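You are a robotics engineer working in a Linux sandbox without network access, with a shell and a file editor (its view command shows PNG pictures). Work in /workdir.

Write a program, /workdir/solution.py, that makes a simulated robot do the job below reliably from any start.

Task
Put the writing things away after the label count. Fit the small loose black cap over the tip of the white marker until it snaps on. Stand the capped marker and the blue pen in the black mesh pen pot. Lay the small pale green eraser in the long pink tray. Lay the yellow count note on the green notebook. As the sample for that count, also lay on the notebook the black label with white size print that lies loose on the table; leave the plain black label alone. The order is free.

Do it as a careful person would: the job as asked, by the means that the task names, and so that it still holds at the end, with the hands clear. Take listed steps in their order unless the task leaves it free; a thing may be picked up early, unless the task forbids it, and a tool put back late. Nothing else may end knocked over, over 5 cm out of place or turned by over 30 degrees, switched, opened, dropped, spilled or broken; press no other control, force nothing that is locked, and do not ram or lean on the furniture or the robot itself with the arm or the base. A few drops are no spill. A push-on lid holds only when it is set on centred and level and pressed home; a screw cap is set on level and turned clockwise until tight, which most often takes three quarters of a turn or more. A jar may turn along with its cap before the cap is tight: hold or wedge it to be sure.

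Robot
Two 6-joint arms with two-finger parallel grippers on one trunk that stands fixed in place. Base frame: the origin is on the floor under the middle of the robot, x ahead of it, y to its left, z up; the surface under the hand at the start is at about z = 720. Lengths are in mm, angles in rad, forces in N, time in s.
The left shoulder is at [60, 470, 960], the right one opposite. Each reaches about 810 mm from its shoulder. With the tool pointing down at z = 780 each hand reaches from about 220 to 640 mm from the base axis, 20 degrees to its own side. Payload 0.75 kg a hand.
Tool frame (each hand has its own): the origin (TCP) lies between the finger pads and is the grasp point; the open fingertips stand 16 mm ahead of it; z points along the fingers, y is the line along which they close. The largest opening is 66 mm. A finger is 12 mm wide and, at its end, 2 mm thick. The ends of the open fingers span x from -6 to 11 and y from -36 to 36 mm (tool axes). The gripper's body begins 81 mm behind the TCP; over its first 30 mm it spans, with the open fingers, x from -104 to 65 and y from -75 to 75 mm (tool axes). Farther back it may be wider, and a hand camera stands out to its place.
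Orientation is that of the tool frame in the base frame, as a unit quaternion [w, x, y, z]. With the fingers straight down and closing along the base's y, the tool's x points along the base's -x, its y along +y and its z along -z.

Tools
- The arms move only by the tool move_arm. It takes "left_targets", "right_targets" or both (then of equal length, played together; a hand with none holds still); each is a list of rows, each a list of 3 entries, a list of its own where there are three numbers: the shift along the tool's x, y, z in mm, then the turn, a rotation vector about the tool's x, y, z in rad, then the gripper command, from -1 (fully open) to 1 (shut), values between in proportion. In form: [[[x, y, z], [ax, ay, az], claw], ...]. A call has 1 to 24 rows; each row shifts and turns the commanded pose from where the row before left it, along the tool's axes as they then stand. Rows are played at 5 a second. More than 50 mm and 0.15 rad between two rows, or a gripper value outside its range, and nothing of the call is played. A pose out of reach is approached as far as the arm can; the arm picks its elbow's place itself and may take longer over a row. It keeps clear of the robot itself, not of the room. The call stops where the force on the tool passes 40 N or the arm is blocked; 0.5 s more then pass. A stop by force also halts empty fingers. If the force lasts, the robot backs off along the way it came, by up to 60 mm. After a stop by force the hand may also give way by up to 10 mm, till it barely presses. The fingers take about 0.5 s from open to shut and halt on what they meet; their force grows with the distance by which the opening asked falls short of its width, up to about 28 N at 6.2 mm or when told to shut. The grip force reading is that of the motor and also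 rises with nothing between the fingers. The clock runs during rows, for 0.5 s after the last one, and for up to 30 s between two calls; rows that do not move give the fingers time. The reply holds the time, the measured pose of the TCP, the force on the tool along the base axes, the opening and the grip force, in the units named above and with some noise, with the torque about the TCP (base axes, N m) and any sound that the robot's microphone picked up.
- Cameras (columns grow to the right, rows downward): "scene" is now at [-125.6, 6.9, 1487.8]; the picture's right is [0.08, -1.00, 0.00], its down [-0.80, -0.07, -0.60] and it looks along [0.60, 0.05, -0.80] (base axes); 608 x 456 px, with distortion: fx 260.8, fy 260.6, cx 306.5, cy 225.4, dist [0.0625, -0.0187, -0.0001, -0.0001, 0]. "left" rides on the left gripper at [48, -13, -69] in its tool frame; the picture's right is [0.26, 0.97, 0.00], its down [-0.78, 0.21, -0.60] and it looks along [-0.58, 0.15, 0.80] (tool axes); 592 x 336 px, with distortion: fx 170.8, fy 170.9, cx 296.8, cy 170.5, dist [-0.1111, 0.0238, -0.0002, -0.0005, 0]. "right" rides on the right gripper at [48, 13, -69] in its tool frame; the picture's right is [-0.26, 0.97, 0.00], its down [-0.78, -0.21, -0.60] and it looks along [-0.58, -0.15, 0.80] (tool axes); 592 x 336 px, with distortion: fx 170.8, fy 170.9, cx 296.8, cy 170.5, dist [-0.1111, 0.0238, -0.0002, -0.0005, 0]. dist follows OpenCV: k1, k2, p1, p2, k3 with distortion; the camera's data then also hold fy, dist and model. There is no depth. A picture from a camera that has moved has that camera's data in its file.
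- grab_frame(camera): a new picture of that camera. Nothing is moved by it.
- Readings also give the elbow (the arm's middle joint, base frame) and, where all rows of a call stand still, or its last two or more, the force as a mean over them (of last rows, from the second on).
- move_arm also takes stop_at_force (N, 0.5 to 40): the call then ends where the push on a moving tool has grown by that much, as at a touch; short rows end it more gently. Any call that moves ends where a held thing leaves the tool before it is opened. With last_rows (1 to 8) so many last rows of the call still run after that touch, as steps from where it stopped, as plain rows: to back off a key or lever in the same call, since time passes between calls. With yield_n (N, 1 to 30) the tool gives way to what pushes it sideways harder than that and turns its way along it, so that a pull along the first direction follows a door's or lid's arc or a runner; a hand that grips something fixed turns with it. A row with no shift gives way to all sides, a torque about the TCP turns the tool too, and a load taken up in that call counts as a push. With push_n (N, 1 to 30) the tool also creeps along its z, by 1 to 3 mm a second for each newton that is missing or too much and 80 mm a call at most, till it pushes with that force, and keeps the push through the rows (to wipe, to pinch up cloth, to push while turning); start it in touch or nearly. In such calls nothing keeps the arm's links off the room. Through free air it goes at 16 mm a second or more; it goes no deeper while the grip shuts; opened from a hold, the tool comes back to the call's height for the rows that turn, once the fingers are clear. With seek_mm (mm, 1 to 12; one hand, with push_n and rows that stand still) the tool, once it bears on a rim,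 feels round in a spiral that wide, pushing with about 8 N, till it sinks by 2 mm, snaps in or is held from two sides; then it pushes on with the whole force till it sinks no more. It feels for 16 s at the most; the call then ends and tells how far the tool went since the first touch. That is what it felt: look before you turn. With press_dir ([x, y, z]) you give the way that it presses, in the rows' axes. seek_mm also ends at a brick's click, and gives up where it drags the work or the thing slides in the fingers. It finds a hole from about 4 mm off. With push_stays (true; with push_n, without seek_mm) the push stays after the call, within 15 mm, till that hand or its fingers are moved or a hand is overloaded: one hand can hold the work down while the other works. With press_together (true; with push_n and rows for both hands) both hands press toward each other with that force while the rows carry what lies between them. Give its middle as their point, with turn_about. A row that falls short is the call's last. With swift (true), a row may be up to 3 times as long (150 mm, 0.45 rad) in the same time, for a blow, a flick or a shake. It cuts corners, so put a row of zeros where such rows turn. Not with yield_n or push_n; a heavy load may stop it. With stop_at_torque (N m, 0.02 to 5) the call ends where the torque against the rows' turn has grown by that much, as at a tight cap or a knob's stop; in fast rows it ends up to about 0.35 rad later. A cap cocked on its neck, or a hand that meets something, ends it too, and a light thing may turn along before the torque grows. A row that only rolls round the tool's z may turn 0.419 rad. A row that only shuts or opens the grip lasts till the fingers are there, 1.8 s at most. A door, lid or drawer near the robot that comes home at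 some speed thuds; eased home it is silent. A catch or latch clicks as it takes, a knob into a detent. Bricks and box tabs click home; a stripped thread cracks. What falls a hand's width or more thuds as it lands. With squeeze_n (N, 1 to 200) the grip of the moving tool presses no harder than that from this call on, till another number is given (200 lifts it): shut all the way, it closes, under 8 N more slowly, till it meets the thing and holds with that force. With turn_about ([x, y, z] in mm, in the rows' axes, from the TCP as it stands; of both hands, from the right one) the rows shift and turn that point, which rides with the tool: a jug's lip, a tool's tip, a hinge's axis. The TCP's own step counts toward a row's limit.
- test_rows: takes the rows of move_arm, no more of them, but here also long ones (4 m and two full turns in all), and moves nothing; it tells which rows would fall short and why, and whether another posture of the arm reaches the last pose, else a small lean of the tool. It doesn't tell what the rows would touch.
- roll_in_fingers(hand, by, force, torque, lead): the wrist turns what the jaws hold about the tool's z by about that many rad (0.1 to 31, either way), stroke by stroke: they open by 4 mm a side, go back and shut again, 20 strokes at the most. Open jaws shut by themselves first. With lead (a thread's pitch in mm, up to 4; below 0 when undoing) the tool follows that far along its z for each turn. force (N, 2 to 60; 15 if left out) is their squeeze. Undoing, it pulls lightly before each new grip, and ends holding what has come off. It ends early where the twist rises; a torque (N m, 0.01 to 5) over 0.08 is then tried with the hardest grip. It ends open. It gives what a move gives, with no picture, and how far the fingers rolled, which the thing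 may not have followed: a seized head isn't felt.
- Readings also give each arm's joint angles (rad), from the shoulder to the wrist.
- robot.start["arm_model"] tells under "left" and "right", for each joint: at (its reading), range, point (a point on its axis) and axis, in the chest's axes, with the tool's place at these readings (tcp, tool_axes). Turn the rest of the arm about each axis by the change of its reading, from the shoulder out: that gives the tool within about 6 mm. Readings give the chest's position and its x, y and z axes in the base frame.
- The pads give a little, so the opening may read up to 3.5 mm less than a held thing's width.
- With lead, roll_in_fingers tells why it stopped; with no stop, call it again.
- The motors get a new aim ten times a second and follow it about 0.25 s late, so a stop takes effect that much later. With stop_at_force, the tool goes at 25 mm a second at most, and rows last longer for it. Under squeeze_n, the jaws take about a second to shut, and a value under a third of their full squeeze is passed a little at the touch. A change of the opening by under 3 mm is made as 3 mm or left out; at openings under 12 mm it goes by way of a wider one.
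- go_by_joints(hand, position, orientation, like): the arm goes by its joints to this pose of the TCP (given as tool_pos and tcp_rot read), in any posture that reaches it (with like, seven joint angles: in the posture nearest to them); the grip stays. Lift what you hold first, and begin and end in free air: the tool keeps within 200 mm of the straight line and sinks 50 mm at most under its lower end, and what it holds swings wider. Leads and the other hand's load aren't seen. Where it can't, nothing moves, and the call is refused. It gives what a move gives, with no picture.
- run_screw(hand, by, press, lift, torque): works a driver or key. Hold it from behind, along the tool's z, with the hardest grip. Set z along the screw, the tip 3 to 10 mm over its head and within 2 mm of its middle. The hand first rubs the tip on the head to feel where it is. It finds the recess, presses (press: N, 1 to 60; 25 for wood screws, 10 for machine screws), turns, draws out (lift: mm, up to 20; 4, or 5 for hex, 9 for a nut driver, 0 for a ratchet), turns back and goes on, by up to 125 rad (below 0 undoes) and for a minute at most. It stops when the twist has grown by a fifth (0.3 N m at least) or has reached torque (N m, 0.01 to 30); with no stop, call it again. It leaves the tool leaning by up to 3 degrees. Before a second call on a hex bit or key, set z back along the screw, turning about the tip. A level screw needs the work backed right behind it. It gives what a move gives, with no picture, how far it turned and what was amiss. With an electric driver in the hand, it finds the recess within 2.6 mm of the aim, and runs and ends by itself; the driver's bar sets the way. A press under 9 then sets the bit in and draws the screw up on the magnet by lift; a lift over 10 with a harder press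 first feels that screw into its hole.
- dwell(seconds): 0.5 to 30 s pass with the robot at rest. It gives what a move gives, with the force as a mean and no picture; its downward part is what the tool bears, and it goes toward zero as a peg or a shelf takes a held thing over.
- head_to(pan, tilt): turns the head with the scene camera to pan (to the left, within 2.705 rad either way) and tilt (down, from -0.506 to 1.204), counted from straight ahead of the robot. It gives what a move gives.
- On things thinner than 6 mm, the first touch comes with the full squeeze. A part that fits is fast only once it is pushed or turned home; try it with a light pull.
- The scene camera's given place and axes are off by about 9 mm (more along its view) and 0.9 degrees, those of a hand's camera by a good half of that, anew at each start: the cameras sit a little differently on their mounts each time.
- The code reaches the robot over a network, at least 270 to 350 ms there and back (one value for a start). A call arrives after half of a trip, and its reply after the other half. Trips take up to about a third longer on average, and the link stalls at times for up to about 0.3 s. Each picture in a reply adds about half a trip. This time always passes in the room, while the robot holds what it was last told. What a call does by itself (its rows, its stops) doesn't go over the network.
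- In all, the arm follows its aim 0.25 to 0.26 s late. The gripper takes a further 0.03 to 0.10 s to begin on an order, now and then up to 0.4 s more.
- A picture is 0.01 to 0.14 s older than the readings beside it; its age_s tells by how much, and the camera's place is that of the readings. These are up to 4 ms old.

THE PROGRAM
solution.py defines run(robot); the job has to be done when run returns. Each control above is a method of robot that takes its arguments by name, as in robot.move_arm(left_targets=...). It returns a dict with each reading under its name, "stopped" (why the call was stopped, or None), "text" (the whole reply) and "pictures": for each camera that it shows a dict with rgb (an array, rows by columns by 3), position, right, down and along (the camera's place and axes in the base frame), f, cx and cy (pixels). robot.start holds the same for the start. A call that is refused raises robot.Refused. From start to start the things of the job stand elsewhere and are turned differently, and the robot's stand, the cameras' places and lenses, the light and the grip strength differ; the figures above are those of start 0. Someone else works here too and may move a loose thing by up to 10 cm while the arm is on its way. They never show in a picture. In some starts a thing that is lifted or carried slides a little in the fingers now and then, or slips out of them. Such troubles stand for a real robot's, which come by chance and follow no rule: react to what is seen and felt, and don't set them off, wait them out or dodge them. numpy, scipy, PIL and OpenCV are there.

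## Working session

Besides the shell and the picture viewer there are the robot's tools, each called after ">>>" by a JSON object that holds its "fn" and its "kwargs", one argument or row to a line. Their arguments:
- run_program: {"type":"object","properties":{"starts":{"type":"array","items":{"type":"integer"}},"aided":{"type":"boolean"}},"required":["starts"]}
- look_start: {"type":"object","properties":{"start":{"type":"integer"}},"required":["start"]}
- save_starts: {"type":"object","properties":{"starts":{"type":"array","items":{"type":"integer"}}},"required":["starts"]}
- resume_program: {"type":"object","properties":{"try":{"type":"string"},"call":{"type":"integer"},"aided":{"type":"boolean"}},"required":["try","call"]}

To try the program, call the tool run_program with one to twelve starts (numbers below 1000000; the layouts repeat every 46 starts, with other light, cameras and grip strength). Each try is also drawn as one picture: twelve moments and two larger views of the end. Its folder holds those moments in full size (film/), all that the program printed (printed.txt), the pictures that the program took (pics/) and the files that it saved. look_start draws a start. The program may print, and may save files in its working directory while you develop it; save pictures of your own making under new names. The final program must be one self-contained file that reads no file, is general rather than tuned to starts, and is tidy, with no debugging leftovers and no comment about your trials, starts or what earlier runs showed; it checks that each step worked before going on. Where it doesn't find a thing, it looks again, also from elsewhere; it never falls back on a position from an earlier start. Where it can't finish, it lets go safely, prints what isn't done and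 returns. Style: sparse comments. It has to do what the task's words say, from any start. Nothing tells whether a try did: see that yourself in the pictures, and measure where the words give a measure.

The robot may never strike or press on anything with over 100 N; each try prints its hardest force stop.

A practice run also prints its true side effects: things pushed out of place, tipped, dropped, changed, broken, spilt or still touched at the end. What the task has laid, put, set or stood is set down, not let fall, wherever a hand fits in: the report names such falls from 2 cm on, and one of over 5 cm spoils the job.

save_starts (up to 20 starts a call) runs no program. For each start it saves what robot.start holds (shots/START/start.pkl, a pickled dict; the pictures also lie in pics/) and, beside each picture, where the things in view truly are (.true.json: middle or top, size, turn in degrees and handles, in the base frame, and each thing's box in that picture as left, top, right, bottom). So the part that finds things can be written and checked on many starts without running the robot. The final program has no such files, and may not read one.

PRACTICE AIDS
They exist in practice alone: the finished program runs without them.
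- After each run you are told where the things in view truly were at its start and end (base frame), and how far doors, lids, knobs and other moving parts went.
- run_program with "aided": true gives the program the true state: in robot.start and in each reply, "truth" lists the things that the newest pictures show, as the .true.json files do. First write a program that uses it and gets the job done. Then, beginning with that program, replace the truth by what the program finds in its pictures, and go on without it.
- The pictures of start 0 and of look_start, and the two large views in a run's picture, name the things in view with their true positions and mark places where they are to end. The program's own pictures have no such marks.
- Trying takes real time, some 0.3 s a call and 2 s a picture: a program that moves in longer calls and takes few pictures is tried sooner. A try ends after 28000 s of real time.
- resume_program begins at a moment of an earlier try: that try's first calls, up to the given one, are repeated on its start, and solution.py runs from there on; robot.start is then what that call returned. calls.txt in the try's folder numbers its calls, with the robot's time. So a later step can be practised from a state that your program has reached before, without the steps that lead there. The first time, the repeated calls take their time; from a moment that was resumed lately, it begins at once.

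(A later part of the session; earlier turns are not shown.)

```bash
cd /workdir; sed -n 318,535p src/p6_jobs.py
```

```text
        """Set the load on a free part of the table, within easy reach of an arm."""
        kind, for_arm = arm.load.kind, for_arm or arm
        spots = self.spots()

        def targets():
            for turn, tilt in itertools.product(ROUND, tilts):
                thing = arm.load.at(np.zeros(3), rot(turn * Z) @ self.rested[kind] @ rot(-tilt * Y))
                ends = np.linspace(-1, 1, 7)[:, None, None] * thing.high[0] * level(thing.axis)
                gaps = self.gap(spots + ends).min(0)
                far = np.linalg.norm(spots - at_height(for_arm.shoulder, TABLE), axis=1)
                costs = 8 * ramp(gaps, 50, 15) + 0.15 * np.maximum(far - 530, 0) + 5 * ramp(spots[:, 0], 300, 240)
                costs += 0.005 * np.linalg.norm(spots - arm.pose()[0], axis=1) + 1 - np.cos(turn) + 40 * tilt
                height = (4 if kind in SHEETS else 0.5) - thing.bottom
                for k in np.flatnonzero(gaps > 12):
                    yield costs[k], thing.at(spots[k] + height * Z)

        self.set_down(arm, targets)
        thing = self.things[kind]
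        model = resting(kind, upright=thing.upright)
        self.things[kind] = model.at(at_height(thing.p, model.p[2]), rot(bearing(thing.axis) * Z) @ model.R)

    def cross_grips(self, thing, places=(0,), pitches=range(-40, 41, 10), rolls=(0, 8, -8, 15, -15),
                    skews=range(-30, 31, 15)):
        """Grips across a lying thing. A skew grip turns it as the fingers shut, which needs room."""
        others = [other for other in self.things.values() if other.kind not in (thing.kind, *SHEETS)]
        for place, skew in itertools.product(places, np.radians(skews)):
            p = at_height(thing.along(place), thing.bottom + max(1.7, thing.high[2] - 4.2))
            shaft = p + np.outer(np.linspace(thing.low[0], thing.high[0], 9) - place, rot(skew * Z) @ thing.axis)
            if not skew or all(other.distance(shaft).min() > 12 for other in others):
                for cost, p, R in leaning_grips(p, rot(skew * Z) @ thing.R[:, 1], pitches, rolls):
                    yield cost + 0.08 * abs(place) + 20 * abs(skew), p, R

    def any_grips(self, thing):
        if thing.kind == "cap" and thing.upright:
            yield from self.cap_grips(thing)
        elif thing.kind == "eraser":
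            yield from self.cross_grips(thing)
            for cost, p, R in self.cross_grips(thing.at(thing.p, rot(np.pi / 2 * Z) @ thing.R)):
                yield cost + 6, p, R
            for yaw in np.radians(range(0, 180, 10)):  # where it is hemmed in, any way round will do
                for cost, p, R in leaning_grips(at_height(thing.p, thing.bottom + 1.7), heading(yaw),
                                                range(-50, 51, 5), (0, 10, -10)):
                    yield cost + 30, p, R
        else:
            yield from self.cross_grips(thing, np.linspace(-0.45, 0.45, 5) * thing.high[0])

    def fetch(self, arm, kind, grips):
        """Pick a thing up; if that is too awkward, one hand first moves it to a better place."""
        for _ in range(2):
            with contextlib.suppress(Blocked):
                return self.pick(arm, kind, grips)
            thing = self.need(kind)
            for mover in sorted(self.arms, key=lambda arm: norm(thing.p - arm.shoulder)):
                with contextlib.suppress(Blocked):
                    if not mover.load:
                        self.pick(mover, kind, self.any_grips)
                        break
            else:
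                break
            self.lay_down(mover, arm)
        self.pick(arm, kind, grips)

    # -------- eraser

    def eraser(self):
        def targets():
            tray = self.things["tray"]
            rested = self.rested["eraser"]
            turns = ROUND[abs(np.sin(ROUND)) < 0.6]  # across the tray it might catch on the rim
            for place, turn, tilt in itertools.product(np.arange(-180, 181, 20), turns, (0, 0.15, -0.15)):
                R = rot((bearing(tray.axis) - bearing(rested[:, 0]) + turn) * Z) @ rested
                p = at_height(tray.along(place), TABLE + 8.5 + 9 * abs(tilt))
                yield (3 * abs(np.sin(turn)) + 20 * abs(tilt) + 0.003 * norm(p - self.right.pose()[0]),
                       self.right.load.at(p, rot(tilt * tray.axis) @ R))

        self.need("eraser", "tray")
        self.fetch(self.right, "eraser", self.any_grips)
        self.set_down(self.right, targets, "tray")
        self.confirm("eraser", self.right)

    # -------- note and label

    def bow_grips(self, sheet):
        """Grips on two opposite edges. Bowed one way and then the other, paper would crumple."""
        ways = sheet.R.T[:2 if sheet.kind == "note" else 1]
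        if self.nipped[sheet.kind]:
            ways = [max(ways, key=lambda way: abs(way @ self.nipped[sheet.kind][-1]))]
        for way in ways:
            yield from leaning_grips(at_height(sheet.p, sheet.bottom + 2), way, [0])

    def approach(self, arm, kind, *args, **options):
        pose = super().approach(arm, kind, *args, **options)
        if kind == "label" and not self.printed:
            label = self.things.pop(kind)
            face = label.p + grid(-11, 11.5, -4.5, 5, 0.5, 0) @ label.R.T
            blue = self.last_view.sample(face, self.last_view.light)[..., 2]
            self.printed = np.percentile(blue, 97) > 1.35 * np.median(blue)
            if not self.printed:
                self.leave.append(label)
                raise Trouble("this label is the plain one")
            self.things[kind] = label
        return pose

    def drag(self, kind, shifts):
        """Slide a sheet with the fingertips, by the first of these shifts that a hand can make."""
        sheet = self.things[kind]
        width = round(sheet.high[0] * 0.8)

        def touches(sheet):
            for yaw, lean in itertools.product(ROUND, (0, 10, 20, 30, -10, -20, -30)):
                p, closing = at_height(sheet.p, sheet.bottom + 2.5), rot(yaw * Z) @ sheet.axis
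                for cost, p, R in leaning_grips(p, closing, [lean], both_ways=False):
                    yield cost + abs(np.sin(yaw)), p, R

        for shift, arm in itertools.product(shifts, sorted(self.arms, key=lambda arm: norm(sheet.p - arm.shoulder))):
            try:
                self.choose(arm, touches(sheet), width, [kind], (42 * Z, shift), alone=True)
            except Blocked:
                continue
            self.park(arm.partner)
            p, R = self.approach(arm, kind, touches, width, via=[shift])
            if norm(self.things[kind].p - sheet.p) < 10:
                self.lower(arm, p, R)
                arm.press(-7 * Z)
                self.check(arm, arm.line(p + shift - Z, R, step=9, push=-7 * Z))
                self.things[kind] = self.things[kind].at(self.things[kind].p + level(arm.pose()[0] - p))
                arm.lift_off()
                arm.line(p + shift + 42 * Z, R)
                self.refind(kind, [self.look(arm)])
            return
        raise Blocked(f"there is no way to slide the {kind}")

    def bring_in_reach(self, kind):
        """Slide a sheet toward where the left hand can take it."""
        sheet = self.things[kind]
        size = sheet.high[0] + 4
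        room = self.clearance(self.left, 2 * size, [kind], alone=True)

        def awkward(p):
            gap = max(room(p, R) for cost, p, R in self.bow_grips(sheet.at(p)) if cost == 0)
            return max(0, norm(level(p - self.left.shoulder)) - 550) + 3 * np.clip(25 - gap, 0, 35)

        goals = self.spots()
        goals = goals[np.linalg.norm(goals - sheet.p, axis=1) < 260]
        ways = np.linspace(at_height(sheet.p, TABLE), goals, 20)[3:]
        goals = goals[self.gap(ways, [kind]).min(0) > min(size + 8, self.gap(sheet.p, [kind]) - 2)]
        now = awkward(sheet.p)
        ranked = sorted((awkward(p) + 0.08 * norm(p - sheet.p), k) for k, p in enumerate(goals))
        self.drag(kind, [level(goals[k] - sheet.p) for cost, k in ranked[:12] + ranked[12::5] if cost <= now - 8])

    def sheet(self, kind):
        def places():
            book = self.things["notebook"]
            for x, y in itertools.product(np.arange(-36, 37, 18), np.arange(-60, 61, 20)):
                p = at_height(book.p + book.R @ [x, y, 0], book.bottom + 13 + 5)
                apart = self.gap(p, [kind, "notebook"]) - sheet.high[0]
                yield 0.02 * np.hypot(x, y) + 20 * ramp(apart, 30, 0), p

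        def targets():
            for (cost, p), turn in itertools.product(places(), ROUND):
                yield cost + 1 - np.cos(turn), self.left.load.at(p, rot(turn * Z) @ self.rested[kind])

        sheet = self.need(kind, "notebook")
        if self.gap(sheet.p, ["notebook", *SHEETS]) < sheet.high[1] - 3:
            raise Blocked(f"something lies on the {kind}")
        if sheet.raised:  # it hangs over the notebook's edge
            ranked = sorted(places(), key=lambda place: place[0] + 0.1 * norm(place[1] - sheet.p))
            return self.drag(kind, [level(p - sheet.p) for _, p in ranked])
        for _ in range(5):
            with contextlib.suppress(Blocked):
                self.pick(self.left, kind, self.bow_grips)
                break
            self.bring_in_reach(kind)
        else:
            raise Trouble(f"the {kind} didn't slide")
        self.set_down(self.left, targets, "notebook")
        self.confirm(kind, self.left)
        self.printed = False

    # -------- marker and pen

    def offering_grips(self, stick):
        """Grips that leave the stick's front end free and in sight of the hand's camera."""
        for back in (46, 52):
            for cost, p, R in self.cross_grips(stick, [stick.high[0] - back], (0, 10, -10, 20, -20), (0, 8, -8), [0]):
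                if R[:, 0] @ stick.axis > 0 and R[:, 2] @ stick.axis > -0.25:
                    yield cost + 0.2 * (back - 46) - 4 * R[:, 2] @ stick.axis, p, R

    def cap_grips(self, cap):
        if abs(cap.axis[2]) < 0.9:
            for cost, p, R in self.cross_grips(cap, [3], range(-30, 31, 10), skews=(0, 15, -15)):
                if R[:, 0] @ cap.axis < 0 and R[:, 2] @ cap.axis < 0.1:  # its mouth is ahead, in sight of the camera
                    yield cost + 14 * R[:, 2] @ cap.axis, p, R
            return
        for yaw, pitch, roll in itertools.product(ROUND, (0, 8, -8, 16, -16, 24, -24), (0, 6, -6)):
            for cost, p, R in leaning_grips(cap.p, heading(yaw), [pitch], [roll], both_ways=False):
                yield cost + 5 * np.cos(yaw) ** 2, cap.p + 1.5 * Z, R

    def right_poses(self, place):
        """Poses of the right hand with its load on the axis of the left hand's stick."""
        stick, across = self.left.held(), self.left.pose()[1][:, 2]
        for roll in np.r_[ROUND, ROUND + 0.26]:
            p, R = self.right.pose_for(self.right.load.at(stick.along(place), stick.R @ rot(roll * X)))
            if R[2, 2] < -0.45:
                yield 5 * (1 - abs(R[:, 1] @ across)) + 2 * R[2, 2], p, R

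    def meet(self, place, width):
        """Hold the stick out, and bring the right hand's load onto its axis short of a place."""
        left, right = self.arms
        if abs(right.load.axis[2]) > 0.7:
            slopes_and_rolls = (1.0, 0), (1.4, 0)
        else:  # a cap that is held across needs the hands at right angles around the stick
            slopes_and_rolls = (0.25, -0.75), (0.25, 0.75)
        x = max((self.near + self.back) / 2 - 20, 320)
        places = list(itertools.product(((x, 20, 855), (x, 70, 885), (x + 40, 20, 900), (x - 30, -20, 930)),
                                        (0, 0.4, -0.4), slopes_and_rolls))
        if self.doubt:
            self.dice.shuffle(places)
```

```bash
cd /workdir; cat src/p2_arm.py
```

```text
# ---------------------------------------------------------------- arms

def finger_pieces(width, length=BODY):
    """Corners of convex pieces of both fingers, in the fingertip frame."""
    cuts = [b for b in (0, 15, 30, 45, 60, BODY) if b <= length]
    return [np.array([[x, side * (width / 2 + min(y, 42)), -b] for b in ends
                      for x in (-5.1 - 0.33 * b, 5.1 + 0.21 * b)
                      for y in (0.09 * b, 1 + 0.42 * b + 1.1 * max(0, b - 30))])
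            for side in (-1, 1) for ends in zip(cuts, cuts[1:])]


def hand_pieces(width):
    """Fingers, camera, rail, motor and wrist."""
    return finger_pieces(width) + [corners((20, 62), (-28, 28), (-78, -135)),
                                   corners((-33, 15), (-76, 76), (-BODY, -150)),
                                   corners((-119, -30), (-28, 28), (-BODY, -185)),
                                   corners((-55, 50), (-50, 50), (-135, -240))]


@functools.lru_cache(None)
def hand_points(width):
    """Points spread through the hand, in the fingertip frame."""
    cloud = []
    for piece in hand_pieces(width):
        t = np.linspace(0, 1, 3 if np.ptp(piece, axis=0).max() < 70 else 6)
        mix = np.c_[1 - t, t]
        cloud.append(np.einsum("ai,bj,ck,ijkd->abcd", mix, mix, mix, piece.reshape(2, 2, 2, 3)).reshape(-1, 3))
    return np.vstack(cloud)


class Arm:
    """Kinematics, error model and motion of one arm."""

    # joint offsets, shift and turn of the base and of the tool, sag of four joints
    SPREAD = np.r_[[0.03] * 6, [3.0] * 3, [0.01] * 3, [1.0] * 3, [0.008] * 3, 0.002, 0.003, 0.01, 0.01]
    # how far a joint trails its aim, going up and going down
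    FRICTION = [[0.003, -0.006, 0.002, 0.002, 0.002, 0.002], [-0.003, -0.04, -0.01, -0.002, -0.005, -0.002]]
    STIFFNESS = np.array([200.0, 160.0, 200.0, 80.0, 80.0, 80.0])  # N m / rad

    def __init__(self, robot, side):
        self.robot, self.side = robot, side
        self.sign = 1 if side == "left" else -1
        model = robot.start["arm_model"][side]
        point, at = np.array(model["point"]), np.array(model["at"])
        self.shoulder = point[1] + robot.start["chest position"]
        upper = point[3] - point[1]
        self.links = norm(upper), norm(point[5] - point[3]), norm(np.array(model["tcp"]) - point[5])
        self.bend = np.arctan2(upper[:2] @ heading(-self.sign * at[0])[:2], upper[2]) - at[1]
        self.limits = np.array(model["range"])[[0, 1, 3, 4, 5, 6]]
        self.errors = np.zeros(len(self.SPREAD))
        self.senses = np.array([-self.sign, 1, 1, -self.sign, 1, -self.sign])
        self.partner, self.snapped, self.adrift = None, False, True
        self.take(robot.start)
        self.aim, self.goal = self.q.copy(), self.q.copy()
        self.drive, self.offset, self.lead = np.zeros(6), np.zeros(6), np.array(self.FRICTION)
        self.opening, self.load = self.width, None
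        view = View(robot.start["pictures"][side])
        p, R = self.forward(self.q)
        self.given_mount = R.T @ (view.p - p), R.T @ view.R
        self.mount = self.given_mount[0] - TIP, self.given_mount[1]

    def take(self, reply):
        q = np.array(reply[self.side + "_joint angles"])[[0, 1, 3, 4, 5, 6]] * self.senses
        p = self.forward(q)[0]
        J = np.array([self.forward(q + 1e-4 * step)[0] - p for step in np.eye(6)]).T / 1e-4
        self.q = q + np.linalg.pinv(J) @ (reply[self.side + "_tool_pos"] - p)
        self.width = reply[self.side + "_grip_width"]
        self.snapped |= "heard: snap" in reply["text"]
        self.reply = reply

    def forward(self, q):
        base = rot(q[0] * Z)
        fore = base @ rot((q[1] + q[2]) * Y)
        R = fore @ rot(q[3] * Z) @ rot(q[4] * Y) @ rot(q[5] * Z)
        upper = base @ [np.sin(q[1] + self.bend), 0, np.cos(q[1] + self.bend)]
        return self.shoulder + self.links[0] * upper + self.links[1] * fore[:, 2] + self.links[2] * R[:, 2], R

    def inverse(self, p, R, near=None):
        """Joints for a pose as the motors read it, and the reach left over."""
        a, b, c = self.links
        w = p - c * R[:, 2] - self.shoulder
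        d = min(norm(w), a + b - 1e-3)
        elbow = np.arccos(np.clip((d * d - a * a - b * b) / (2 * a * b), -1, 1))
        upper = np.arctan2(norm(w[:2]), w[2]) - np.arctan2(b * np.sin(elbow), a + b * np.cos(elbow))
        M = (rot(bearing(w) * Z) @ rot((upper + elbow) * Y)).T @ R
        wrist = np.array([np.arctan2(M[1, 2], M[0, 2]), np.arccos(np.clip(M[2, 2], -1, 1)),
                          np.arctan2(M[2, 1], -M[2, 0])])
        if near is not None:
            both = np.array([wrist, wrist * [1, -1, 1] + [np.pi, 0, np.pi]])
            both = (both - near[3:] + np.pi) % (2 * np.pi) - np.pi
            wrist = near[3:] + both[np.argmin(np.abs(both).sum(1))]
        return np.r_[bearing(w), upper - self.bend, elbow + self.bend, wrist], a + b - norm(w)

    def pose(self, q=None, errors=None):
        """True pose of the fingertips at these joint readings."""
        q = self.q if q is None else q
        e = self.errors if errors is None else errors
        fore = q[1] + q[2]
        hand = 0.9 * (np.sin(fore) * np.cos(q[4]) + np.cos(fore) * np.sin(q[4]) * np.cos(q[3]))
        load = np.array([7 * np.sin(q[1] + self.bend) + 4 * np.sin(fore) + hand, 4 * np.sin(fore) + hand,
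                         -0.9 * np.sin(fore) * np.sin(q[4]) * np.sin(q[3]),
                         0.9 * (np.sin(fore) * np.cos(q[4]) * np.cos(q[3]) + np.cos(fore) * np.sin(q[4]))])
        p, R = self.forward(q + e[:6] + np.r_[0, e[18:] * (load - [8, 4, 0, 0]), 0])
        B = rot(e[9:12])
        return self.shoulder + e[6:9] + B @ (p + R @ (TIP + e[12:15]) - self.shoulder), B @ R @ rot(e[15:18])

    def solve(self, p, R, near=None, spare=4.0):
        """Joint readings that truly put the fingertips at this pose, or None."""
        rp, rR = p - R @ TIP, R
        for _ in range(4):
            q, left = self.inverse(rp, rR, near)
            if left < -40:
                return None
            near = q
            (tp, tR), (fp, fR) = self.pose(q), self.forward(q)
            rR = R @ tR.T @ fR
            rp = p + R @ tR.T @ (fp - tp)
        q, left = self.inverse(rp, rR, near)
        inside = np.all(q > self.limits[:, 0] + 0.06) and np.all(q < self.limits[:, 1] - 0.06)
        return q if inside and left > spare and q[4] > 0.2 else None

    def camera(self, q=None, errors=None):
        p, R = self.pose(q, errors)
        return p + R @ self.mount[0], R @ self.mount[1]

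    def hold(self, thing):
        """Take this to be where the held thing is now."""
        p, R = self.pose()
        self.load = thing.at(R.T @ (thing.p - p), R.T @ thing.R)

    def held(self, q=None):
        p, R = self.pose(q)
        return self.load.at(p + R @ self.load.p, R @ self.load.R)

    def pose_for(self, thing):
        """Pose of the hand that puts its load there."""
        R = thing.R @ self.load.R.T
        return thing.p - R @ self.load.p, R

    def pieces(self):
        p, R = self.pose()
        return [p + piece @ R.T for piece in hand_pieces(self.width)]

    def look(self):
        view = View(self.robot.grab_frame(camera=self.side)["pictures"][self.side])
        R = view.R @ self.given_mount[1].T
        view.q = self.q = self.inverse(view.p - R @ self.given_mount[0], R, self.q)[0]
        view.arm, view.width = self, self.width
        self.locate(view)
        return view

    def locate(self, view):
        """Give a picture of this hand its true pose, and mask the fingers in it."""
        view.p, view.R = self.camera(view.q)
        p, R = self.pose(view.q)
        view.clear[:] = 1
        links = [corners((-30, -5), side * (view.width / 2 + np.array([6, y])), (-55, -85))
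                 for side in (-1, 1) for y in (40, 75)]
        view.hide([p + piece @ R.T for piece in finger_pieces(view.width, 60) + links])

    def rows(self, aims, openings):
        rows, (p, R) = [], self.forward(self.aim)
        for q, opening in zip(aims, openings):
            p1, R1 = self.forward(q)
            claw = float(np.clip(1 - 2 * opening / OPEN, -1, 1))
            rows.append([(R.T @ (p1 - p)).tolist(), rotvec(R.T @ R1).tolist(), claw])
            p, R = p1, R1
        return rows

    def send(self, aims, openings=None):
        """Command these joint aims. Returns why the call stopped, if it did."""
        openings = [self.opening] * len(aims) if openings is None else openings
        self.opening = openings[-1]
        steps = [(q, opening) for before, aim, opening in zip([self.aim] + list(aims), aims, openings)
                 for q in self.between(before, aim, 48.0, 0.145)]
        for k in range(0, len(steps), 24):
            aims, openings = zip(*steps[k:k + 24])
            reply = self.robot.move_arm(**{self.side + "_targets": self.rows(aims, openings)})
            self.take(reply)
            self.partner.take(reply)
            self.aim = aims[-1].copy()
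            why = reply["stopped"] or ("out of reach" if "out of reach" in reply["text"] else None)
            if why:
                self.aim, self.drive, self.adrift = self.q.copy(), np.zeros(6), True
                self.resync()
                return why
        return None

    def anchor(self):
        """Rows are relative: make sure, in free air, that they start from the aim that is assumed here."""
        p, R = self.forward(self.aim)
        turn = np.roll(Rotation.from_matrix(R).as_quat(), 1)
        with contextlib.suppress(self.robot.Refused):
            self.take(self.robot.go_by_joints(hand=self.side, position=p.tolist(), orientation=turn.tolist(),
                                              like=list(self.reply[self.side + "_joint angles"])))
            self.adrift = False

    def resync(self):
        """Plan on from where the arm really is."""
        self.goal, self.offset = self.q.copy(), np.clip(self.aim - self.q, *self.lead[::-1])

    def follow(self, path, rest=1, push=None):
        """Go along a path of joint vectors, leading each joint by its friction."""
        aims, before, start = [], self.goal, self.q.copy()
        for q in path:
            way = np.where(abs(q - before) > 0.0005, np.sign(q - before), self.drive)
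            self.offset = np.where(way != self.drive, np.where(way > 0, *self.lead), self.offset)
            self.drive, before = way, q
            aims.append(q + self.offset + (0 if push is None else self.leaning(push, q)))
        self.goal = path[-1].copy()
        why = self.send(aims + aims[-1:] * rest)
        if push is None and not why:
            lag = np.clip(self.aim - self.q, -0.08, 0.08)
            known = ((self.q - start) * self.drive > 0.003) | ((self.goal - self.q) * self.drive > 0.001)
            self.offset = np.where(known, lag, self.offset)
            if norm(level(self.pose()[0] - self.shoulder)) > 330:  # shoulder and elbow also sag
                ways = np.array([self.drive > 0, self.drive < 0])
                self.lead[:, 1:3] = np.where(known & ways, lag, self.lead)[:, 1:3]
        return why

    def between(self, q0, q1, step=30.0, turn=0.115):
        for n in itertools.count(1):
            path = np.linspace(q0, q1, n + 1)
            poses = [self.forward(q) for q in path]
            if all(norm(a[0] - b[0]) < step and np.trace(a[1].T @ b[1]) > 1 + 2 * np.cos(turn)
                   for a, b in zip(poses, poses[1:])):
                return list(path[1:])

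    def straight(self, p, R=None, step=25.0, start=None):
        """Joint path along a straight line, or None."""
        q = self.goal if start is None else start
        p0, R0 = self.pose(q)
        turn = rotvec(R0.T @ (R0 if R is None else R))
        n = int(max(norm(p - p0) / step, norm(turn) / 0.09)) + 1
        path = []
        for t in np.arange(1, n + 1) / n:
            q = self.solve(p0 + t * (p - p0), R0 @ rot(t * turn), q, spare=0.5)
            if q is None:
                return None
            path.append(q)
        return path

    def line(self, p, R=None, step=25.0, **options):
        path = self.straight(np.asarray(p, float), R, step)
        if path is None:
            raise Trouble(f"the {self.side} hand can't reach")
        return self.follow(path, **options)

    def jacobian(self, q):
        p, R = self.pose(q)
        moved = [self.pose(q + 1e-4 * step) for step in np.eye(6)]
        return np.array([np.r_[p1 - p, rotvec(R1 @ R.T)] for p1, R1 in moved]).T / 1e-4

    def settle(self, within=0.8, tries=4, slack=Z, roll=0.03):
        """Nudge the fingertips onto the goal, sparing the joints that stick most."""
        goal = self.goal.copy()
        p1, R1 = self.pose(goal)
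        care = np.eye(6) * ([1.0] * 3 + [45.0] * 3)
        care[:3, :3] -= 0.7 * np.outer(slack, slack)
        care[3:, 3:] += (1.2 / roll - 45) * np.outer(R1[:, 0], R1[:, 0])
        for k in range(tries + 1):
            p, R = self.pose()
            miss = care @ np.r_[p1 - p, rotvec(R1 @ R.T)]
            if norm(miss[:3]) < within and norm(miss[3:]) < 1.2 or k == tries:
                break
            J, options = care @ self.jacobian(self.q), []
            for used in itertools.product((0, 1), repeat=3):
                used = np.r_[used, 1, 1, 1]
                step = np.linalg.solve((J * used).T @ (J * used) + 200 * np.eye(6), (J * used).T @ miss)
                turning = used[:3] * np.where(step * self.drive < 0, 1, 0.1)[:3]
                options.append((norm(J @ step - miss) + turning @ [0.3, 3.0, 1.2], len(options), step))
            step = min(options)[2]
            step[abs(step) < 0.0012] = 0
            self.goal, self.offset = self.q.copy(), self.aim - self.q
            if self.follow([self.q + step]):
                return
        self.goal, self.offset = goal, self.aim - goal

    def leaning(self, force, q):
        """Change of the joint aims that pushes with this force and moves nothing."""
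        return self.jacobian(q)[:3].T @ force / 1000 / self.STIFFNESS

    def press(self, force):
        step = self.leaning(force, self.q)
        self.send([self.aim + step * share for share in (1 / 3, 2 / 3, 1, 1)])

    def lift_off(self, height=8.0):
        """Rise by the shoulder alone, so that nothing drags while it sticks."""
        rise = np.array([0, -1, 0, 0, 0.5, 0]) * height / norm((self.pose()[0] - self.shoulder)[:2])
        self.goal = self.q.copy()
        self.offset = np.where(np.arange(6) == 1, self.aim - self.q, np.clip(self.aim - self.q, *self.lead[::-1]))
        for _ in range(4):
            z = self.pose()[0][2]
            self.follow([self.goal + rise * k / 3 for k in (1, 2, 3)])
            self.goal = self.q.copy()
            if self.pose()[0][2] > z + 0.4 * height:
                break

    def fingers(self, opening, steps=1):
        openings = list(np.linspace(min(self.width, OPEN), opening, steps + 1)[1:]) + [opening] * 2
        self.send([self.aim] * len(openings), openings)
```

```bash
cd /workdir; cat src/p4_things.py; cat dev/mk.py dev/full.py dev/t3.py dev/ed.py; cat /tmp/s43.py
```

```text
# ---------------------------------------------------------------- things

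def rod(colour, *profile):
    """A round part along x, from pairs of place and radius."""
    ring = np.linspace(0, 2 * np.pi, 24, endpoint=False)
    return colour, np.array([[x, r * np.cos(a), r * np.sin(a)] for x, r in profile for a in ring])


def block(colour, *size):
    return colour, corners(*[(-s / 2, s / 2) for s in size])


SHAPES = {
    "marker": [rod("white", (-64.5, 6.7), (38, 6.7)), rod("white", (38, 5.3), (47, 5.3), (57, 3.2)),
               rod("black", (57, 1.8), (64.5, 0.9))],
    "capped marker": [rod("white", (-64.5, 6.7), (38, 6.7)), rod("black", (38, 7), (71, 7))],
    "pen": [rod("blue", (-19, 4.8), (60, 4.8)), rod("black", (-56, 4.8), (-19, 4.8)),
            rod("white", (-71, 0.8), (-56, 3.8)), rod("white", (60, 2.3), (71, 2.3))],
    "cap": [rod("black", (-16.5, 7), (16.5, 7))],
    "pot": [rod("black", (-49, 40), (-43, 40)), rod("black", (46, 40), (49, 40))],
    "eraser": [block("mint", 23.5, 9.5, 7)],
    "note": [block("yellow", 45, 44, 0.6)],
    "label": [block("black", 25, 14, 0.6)],
    "notebook": [block("green", 147, 209, 13)],
    "tray": [block("pink", 420, 43, 11)],
}
FIXTURES = ("notebook", "tray", "pot")
SHEETS = ("note", "label")
# mixes of red, green and blue that drop at a part's edge
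CONTRAST = {"white": (0, 0, 1), "yellow": (0, 1, -0.35), "green": (-1, 1, 0), "mint": (-0.6, 1, 0),
            "blue": (-0.6, 0, 1), "pink": (0, -1, 1), "black": (-0.6, -0.4, 0)}
ON_TABLE = np.array([[15, 0, 0, 0, 0, 0], [0, 15, 0, 0, 0, 0], [0, 0, 0, 0, 0, 0.3]])


def outward(tangents):
    return tangents[:, ::-1] * [1, -1] / (np.linalg.norm(tangents, axis=1)[:, None] + 1e-9)


class Thing:
    """A body of convex parts at a pose."""

    def __init__(self, kind, p, R=np.eye(3), parts=None):
        self.kind, self.p, self.R = kind, np.asarray(p, float), R
        self.parts = parts or SHAPES[kind]
        points = np.vstack([points for _, points in self.parts])
        self.low, self.high = points.min(0), points.max(0)
        self.round, self.colour = len(points) > 8, self.parts[0][0]
        self.painted = np.vstack([points for colour, points in self.parts if colour == self.colour])
        self.match = self.score = 0.0

    @property
    def axis(self):
        return self.R[:, 0]

    @property
    def upright(self):
        return abs(self.axis[2]) > 0.9

    @property
    def raised(self):
        return self.bottom > TABLE + 10

    @property
    def merit(self):
        return self.match + 0.5 * self.score

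    def at(self, p, R=None):
        thing = copy.copy(self)
        thing.p, thing.R = np.asarray(p, float), self.R if R is None else R
        thing.match = thing.score = 0.0
        return thing

    def along(self, x):
        return self.p + x * self.axis

    @property
    def bottom(self):
        return float(np.vstack(self.pieces())[:, 2].min())

    def pieces(self):
        return [self.p + points @ self.R.T for _, points in self.parts]

    def distance(self, points):
        q = np.abs((points - self.p) @ self.R - (self.high + self.low) / 2)
        half = (self.high - self.low) / 2
        q = np.stack([q[..., 0], np.hypot(q[..., 1], q[..., 2])], -1) - half[:2] if self.round else q - half
        return np.linalg.norm(np.maximum(q, 0), axis=-1) + np.minimum(q.max(-1), 0)

    def outline(self, view):
        """Points of its silhouette in a view, with their outward normals and colours."""
        eye = (view.p - self.p) @ self.R
        facing = frame(np.clip(eye, self.low, self.high) - eye + 1e-6, (0.3, 0.5, 0.8))

        def flat(points):
            q = (points - eye) @ facing
            return np.float32(170 * q[:, 1:] / np.maximum(q[:, :1], 1e-3))

        parts = [points for _, points in self.parts]
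        if self.kind == "notebook":  # only its cover is green
            parts = [points[points[:, 2] > 0] for points in parts]
        hulls = [points[cv2.convexHull(flat(points), returnPoints=False).ravel()] for points in parts]
        for (colour, _), hull in zip(self.parts, hulls):
            ring = np.vstack([hull, hull[:1]])
            arc = np.r_[0, np.cumsum(np.linalg.norm(np.diff(ring, axis=0), axis=1))]
            local = np.stack([np.interp(np.linspace(0, arc[-1], 500), arc, c) for c in ring.T], -1)
            here = view.project(self.p + local @ self.R.T)
            t = np.diff(here, axis=0)
            length = np.linalg.norm(t, axis=1) + 1e-9
            run = np.cumsum(length * np.all(abs(here[1:] - view.c) < view.c, 1))
            count = int(min(run[-1] / 2.5, 90))
            rows = np.searchsorted(run, (np.arange(count) + 0.5) * run[-1] / max(count, 1))
            beyond = flat(local[rows]) + outward(flat(local[rows + 1]) - flat(local[rows]))
            for (paint, _), other in zip(self.parts, hulls):
                nearer = norm(other.mean(0) - eye) < norm(hull.mean(0) - eye)
                if other is not hull and self.kind != "pot" and (paint == colour or nearer):
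                    edge = flat(other)
                    free = np.array([cv2.pointPolygonTest(edge, spot, False) < 0 for spot in beyond.tolist()], bool)
                    rows, beyond = rows[free], beyond[free]
            yield colour, local[rows], here[rows], outward(t[rows])

    def edges(self, view, reach):
        """Its outline's points, where the view shows the edge for each, and how clearly."""
        found = []
        for colour, local, here, normals in self.outline(view):
            steps = np.arange(-reach, reach + 0.1, 0.25)
            probe = (here[:, None] + steps[:, None] * normals[:, None]).astype(np.float32)
            if len(probe):
                def read(image, shift, how=cv2.INTER_LINEAR):
                    return cv2.remap(image, (probe + shift * normals[:, None]).astype(np.float32), None, how)
                drop = (read(view.light, -0.9) - read(view.light, 0.9)) @ CONTRAST[colour]
                clear = read(view.clear, 0, cv2.INTER_NEAREST) > 0
                drop *= clear * (0.3 + 0.7 * read(view.colours[colour], -1.8))
                best = np.argmax(drop * (1 - 0.4 * (steps / reach) ** 2), 1)
                rows = np.flatnonzero(clear[:, abs(steps) < 2.1].all(1))
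                found.append((local[rows], probe[rows, best[rows]], normals[rows],
                              ramp(drop[rows, best[rows]], 0.015, 0.06)))
        return [np.concatenate(column) for column in zip(*found)] if found else None

    def moved(self, step):
        return self.at(self.p + step[:3], rot(step[3:]) @ self.R)

    def fit(self, views, freedom=ON_TABLE, reaches=(6, 4, 2.5)):
        """The thing, moved onto its outline in the views. Rows of freedom are likely shifts and turns."""
        def shown(x):
            return list(zip(views, itertools.repeat(self.moved(x @ freedom))))

        x, match = fit_outlines(shown, len(freedom), reaches)
        thing = self.moved(x @ freedom)
        thing.match = match
        return thing

    def end_for_end(self):
        """The thing turned round, with its painted part in the same place."""
        return self.at(self.along(self.painted[:, 0].min() + self.painted[:, 0].max()), rot(np.pi * Z) @ self.R)

    def fit_either_way(self, views):
        """Like fit, but a lying stick is also tried end for end."""
        guesses = [self, self.end_for_end()] if len(self.parts) > 1 and not self.upright else [self]
        return max((guess.fit(views) for guess in guesses), key=lambda thing: thing.match)


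def fit_outlines(shown, count, reaches):
    """Unknowns x, each about 1 in size, that put the things of shown(x) on the edges in their views; and how well."""
    def misses(x):
        pairs = itertools.compress(shown(x), visible)
        return np.concatenate([((view.project(thing.p + local @ thing.R.T) - spots) * normals).sum(1)
                               for (view, thing), (local, spots, normals, _) in zip(pairs, seen)])

    x = np.zeros(count)
    for reach in reaches:
        edges = [thing.edges(view, reach) for view, thing in shown(x)]
        visible = [bool(found) and len(found[0]) > 0 for found in edges]
        seen = list(itertools.compress(edges, visible))
        if not seen:
            return np.zeros(count), 0.0
        clearly = np.concatenate([found[3] for found in seen])
        for _ in range(4):
            r = misses(x)
            J = np.array([misses(x + 0.01 * d) - r for d in np.eye(count)]).T / 0.01
            w = clearly / (1 + (3.5 * r / reach) ** 2)
            x = x - np.linalg.solve((J.T * w) @ J + np.eye(count), (J.T * w) @ r + x)
    return x, float(np.sum(clearly * np.exp(-(misses(x) / 1.6) ** 2)) / max(len(clearly), 12))


def box(xs, ys, zs):
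    low, high = np.array([xs, ys, zs], float).T
    return Thing("box", (low + high) / 2, parts=[block("black", *(high - low))])


def top_view(views, points, colours, unseen=0.0):
    """Share of some colours at these points, the nearer and steeper views counting more."""
    total, weight = 1e-12 * unseen, 1e-12
    for view in views:
        rays = view.p - points
        w = view.sees(points) * np.maximum(rays[..., 2], 0) ** 3 / np.sum(rays * rays, -1) ** 2.25
        share = view.sample(points, np.max([view.colours[colour] for colour in colours], 0))
        total, weight = total + w * share, weight + w
    return (total / weight).astype(np.float32)


def search(model, views, area, step, others=()):
    """Places in an area where the model, turned about the vertical, shows its colour; the best first."""
    size = model.high[1] if model.upright else norm(model.high[:2] - model.low[:2]) / 2
    half = int((size + 9) / step)
    bounds = np.add(area, np.array([-1, 1, -1, 1]) * half * step)
    layers = []
    for z in model.p[2] + (np.array([0.9, 0, -0.9]) * model.high[0] if model.upright else np.zeros(1)):
        points = grid(*bounds, step, z)
        taken = np.any([other.distance(points) < 3 for other in others], 0)
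        layers.append(top_view(views, points, [model.colour]) * ~taken)
    ground = top_view(views, points, {"wood", "yellow", "pink", "green", "teal"} - {model.colour}, 0.8)
    ground[taken | (model.kind in FIXTURES)] = 1
    turns = np.linspace(0, np.pi, 1 if model.upright else int(np.clip(size / 1.7, 12, 48)), endpoint=False)
    scores = []
    for turn in turns:
        flat = (model.painted @ (rot(turn * Z) @ model.R).T)[:, 1::-1] / step + half
        body = np.zeros((2 * half + 1,) * 2, np.float32)
        cv2.fillConvexPoly(body, cv2.convexHull(np.int32(8 * flat)), 1, shift=3)
        rim = np.float32(grow(body, 8 / step) & ~grow(body, 2 / step))
        scores.append(cv2.filter2D(np.mean(layers, 0), -1, body / body.sum() - rim / rim.sum())
                      * ramp(cv2.filter2D(ground, -1, rim / rim.sum()), 0.45, 0.8))
    scores = np.array(scores)[:, half:-half, half:-half]
    best, points = scores.max(0), points[half:-half, half:-half]
    for _ in range(4):
        i, j = np.unravel_index(best.argmax(), best.shape)
        yield float(best[i, j]), model.at(at_height(points[i, j], model.p[2]),
                                          rot(turns[scores[:, i, j].argmax()] * Z) @ model.R)
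        best[np.linalg.norm(points - points[i, j], axis=-1) < 12 + size / 2] = -1


def resting(kind, floor=TABLE, upright=False):
    """A model of a thing as it rests on a surface."""
    thing = Thing(kind, np.zeros(3), frame(Z, X) if upright else np.eye(3))
    return thing.at((floor - thing.bottom) * Z)


import sys,glob,pickle,base64,os,re
# mk.py [test file] [calibration runs...]; with no arguments the final program, without the log calls
s=''.join(open(f).read() for f in sorted(glob.glob('/workdir/src/p*.py')))
if len(sys.argv)>1:
    s+=open('/workdir/dev/dbg.py').read()
    C=[]
    for r in sys.argv[2:]:
        C.append((pickle.load(open(f'/workdir/runs/{r}/log.pkl','rb'))['start']['left_tool_pos'],pickle.load(open(f'/workdir/dev/{r}.cal','rb'))))
    s+=f"import base64\nCALS=pickle.loads(base64.b64decode({base64.b64encode(pickle.dumps(C))!r}))\n"
    s+=open(sys.argv[1]).read().replace('#TRACE',open('/workdir/dev/trace.py').read())
else:
    s=s.replace('def log(*words):\n    pass\n\n\n','')
    s=re.sub(r'(?m)^ +log\(.*\)\n','',s)
    compile(s,'solution.py','exec')
open('/workdir/solution.py','w').write(s.rstrip()+'\n')
#TRACE
run0=run
def run(robot):
    ROB[0]=robot=Rec(robot)
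    try: run0(robot)
    finally: robot.dump()
_cal=calibrate
def calibrate(arms,views):
    r=_cal(arms,views); log('calib',r)
    pickle.dump({**{a.side:(a.errors,a.mount) for a in arms},'scene':(views[0].p,views[0].R)},open('cal.pkl','wb')); return r
#TRACE
run0=run
def run(robot):
    ROB[0]=robot=Rec(robot)
    try: run0(robot)
    finally: robot.dump()
_cal=calibrate
def calibrate(arms,views):
    r=_cal(arms,views); log('calib',r)
    pickle.dump({**{a.side:(a.errors,a.mount) for a in arms},'scene':(views[0].p,views[0].R)},open('cal.pkl','wb')); return r
JOBS=("eraser",)
def sub(f,a,b,n=1):
    import glob
    f=glob.glob(f'/workdir/src/p{f}*.py')[0]
    s=open(f).read(); assert a in s,(f,a); open(f,'w').write(s.replace(a,b,n))
def cut(f,a,b,new):
    """replace from the start of a up to the start of b"""
    import glob
    f=glob.glob(f'/workdir/src/p{f}*.py')[0]
    s=open(f).read(); i=s.index(a); j=s.index(b,i+1); open(f,'w').write(s[:i]+new+s[j:])
import sys; sys.path.insert(0,'/workdir/dev')
from off import *
import json
from PIL import Image
class R_:
    class Refused(Exception): pass
    start=pickle.load(open('/workdir/shots/43/start.pkl','rb'))
    def grab_frame(s,camera):
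        f=f'/workdir/runs/037_start43/pics/{s.n:03d}_{camera}'
        j=json.load(open(f+'.json')); j['rgb']=np.array(Image.open(f+'.png').convert('RGB'))
        return {'pictures':{camera:j}}
r=R_(); d=Tidy(r); L=d.left
own=[]
for f in sorted(glob.glob('/workdir/runs/037_start43/pics/*_left.png'))[1:8]:
    r.n=int(os.path.basename(f)[:3]); own.append(L.look())
fit_mount(L,own)
m=resting('marker'); 
L.load=m.at(np.array([-18.5,0,-4.2]),np.diag([1.,-1,-1]))
L.width=10; ims=[]
base=L.load
for n in (240,243,247,252,258,260,263,277,313,317,322,326):
    r.n=n; v=d.look(L); t=time.time()
    try: d.sight_load(L,[v])
    except Trouble as e: print(e)
    l=L.load; print(n,round(l.match,2),l.p,np.round(l.axis,2).tolist(),'tip',l.along(64.5),'tail',l.along(-64.5),round(time.time()-t,1))
    h=L.held(); h.match=l.match; ims.append(overlay(v,[h],300,30))
    if len(sys.argv)>1: L.load=base
sheet(ims,4)
```

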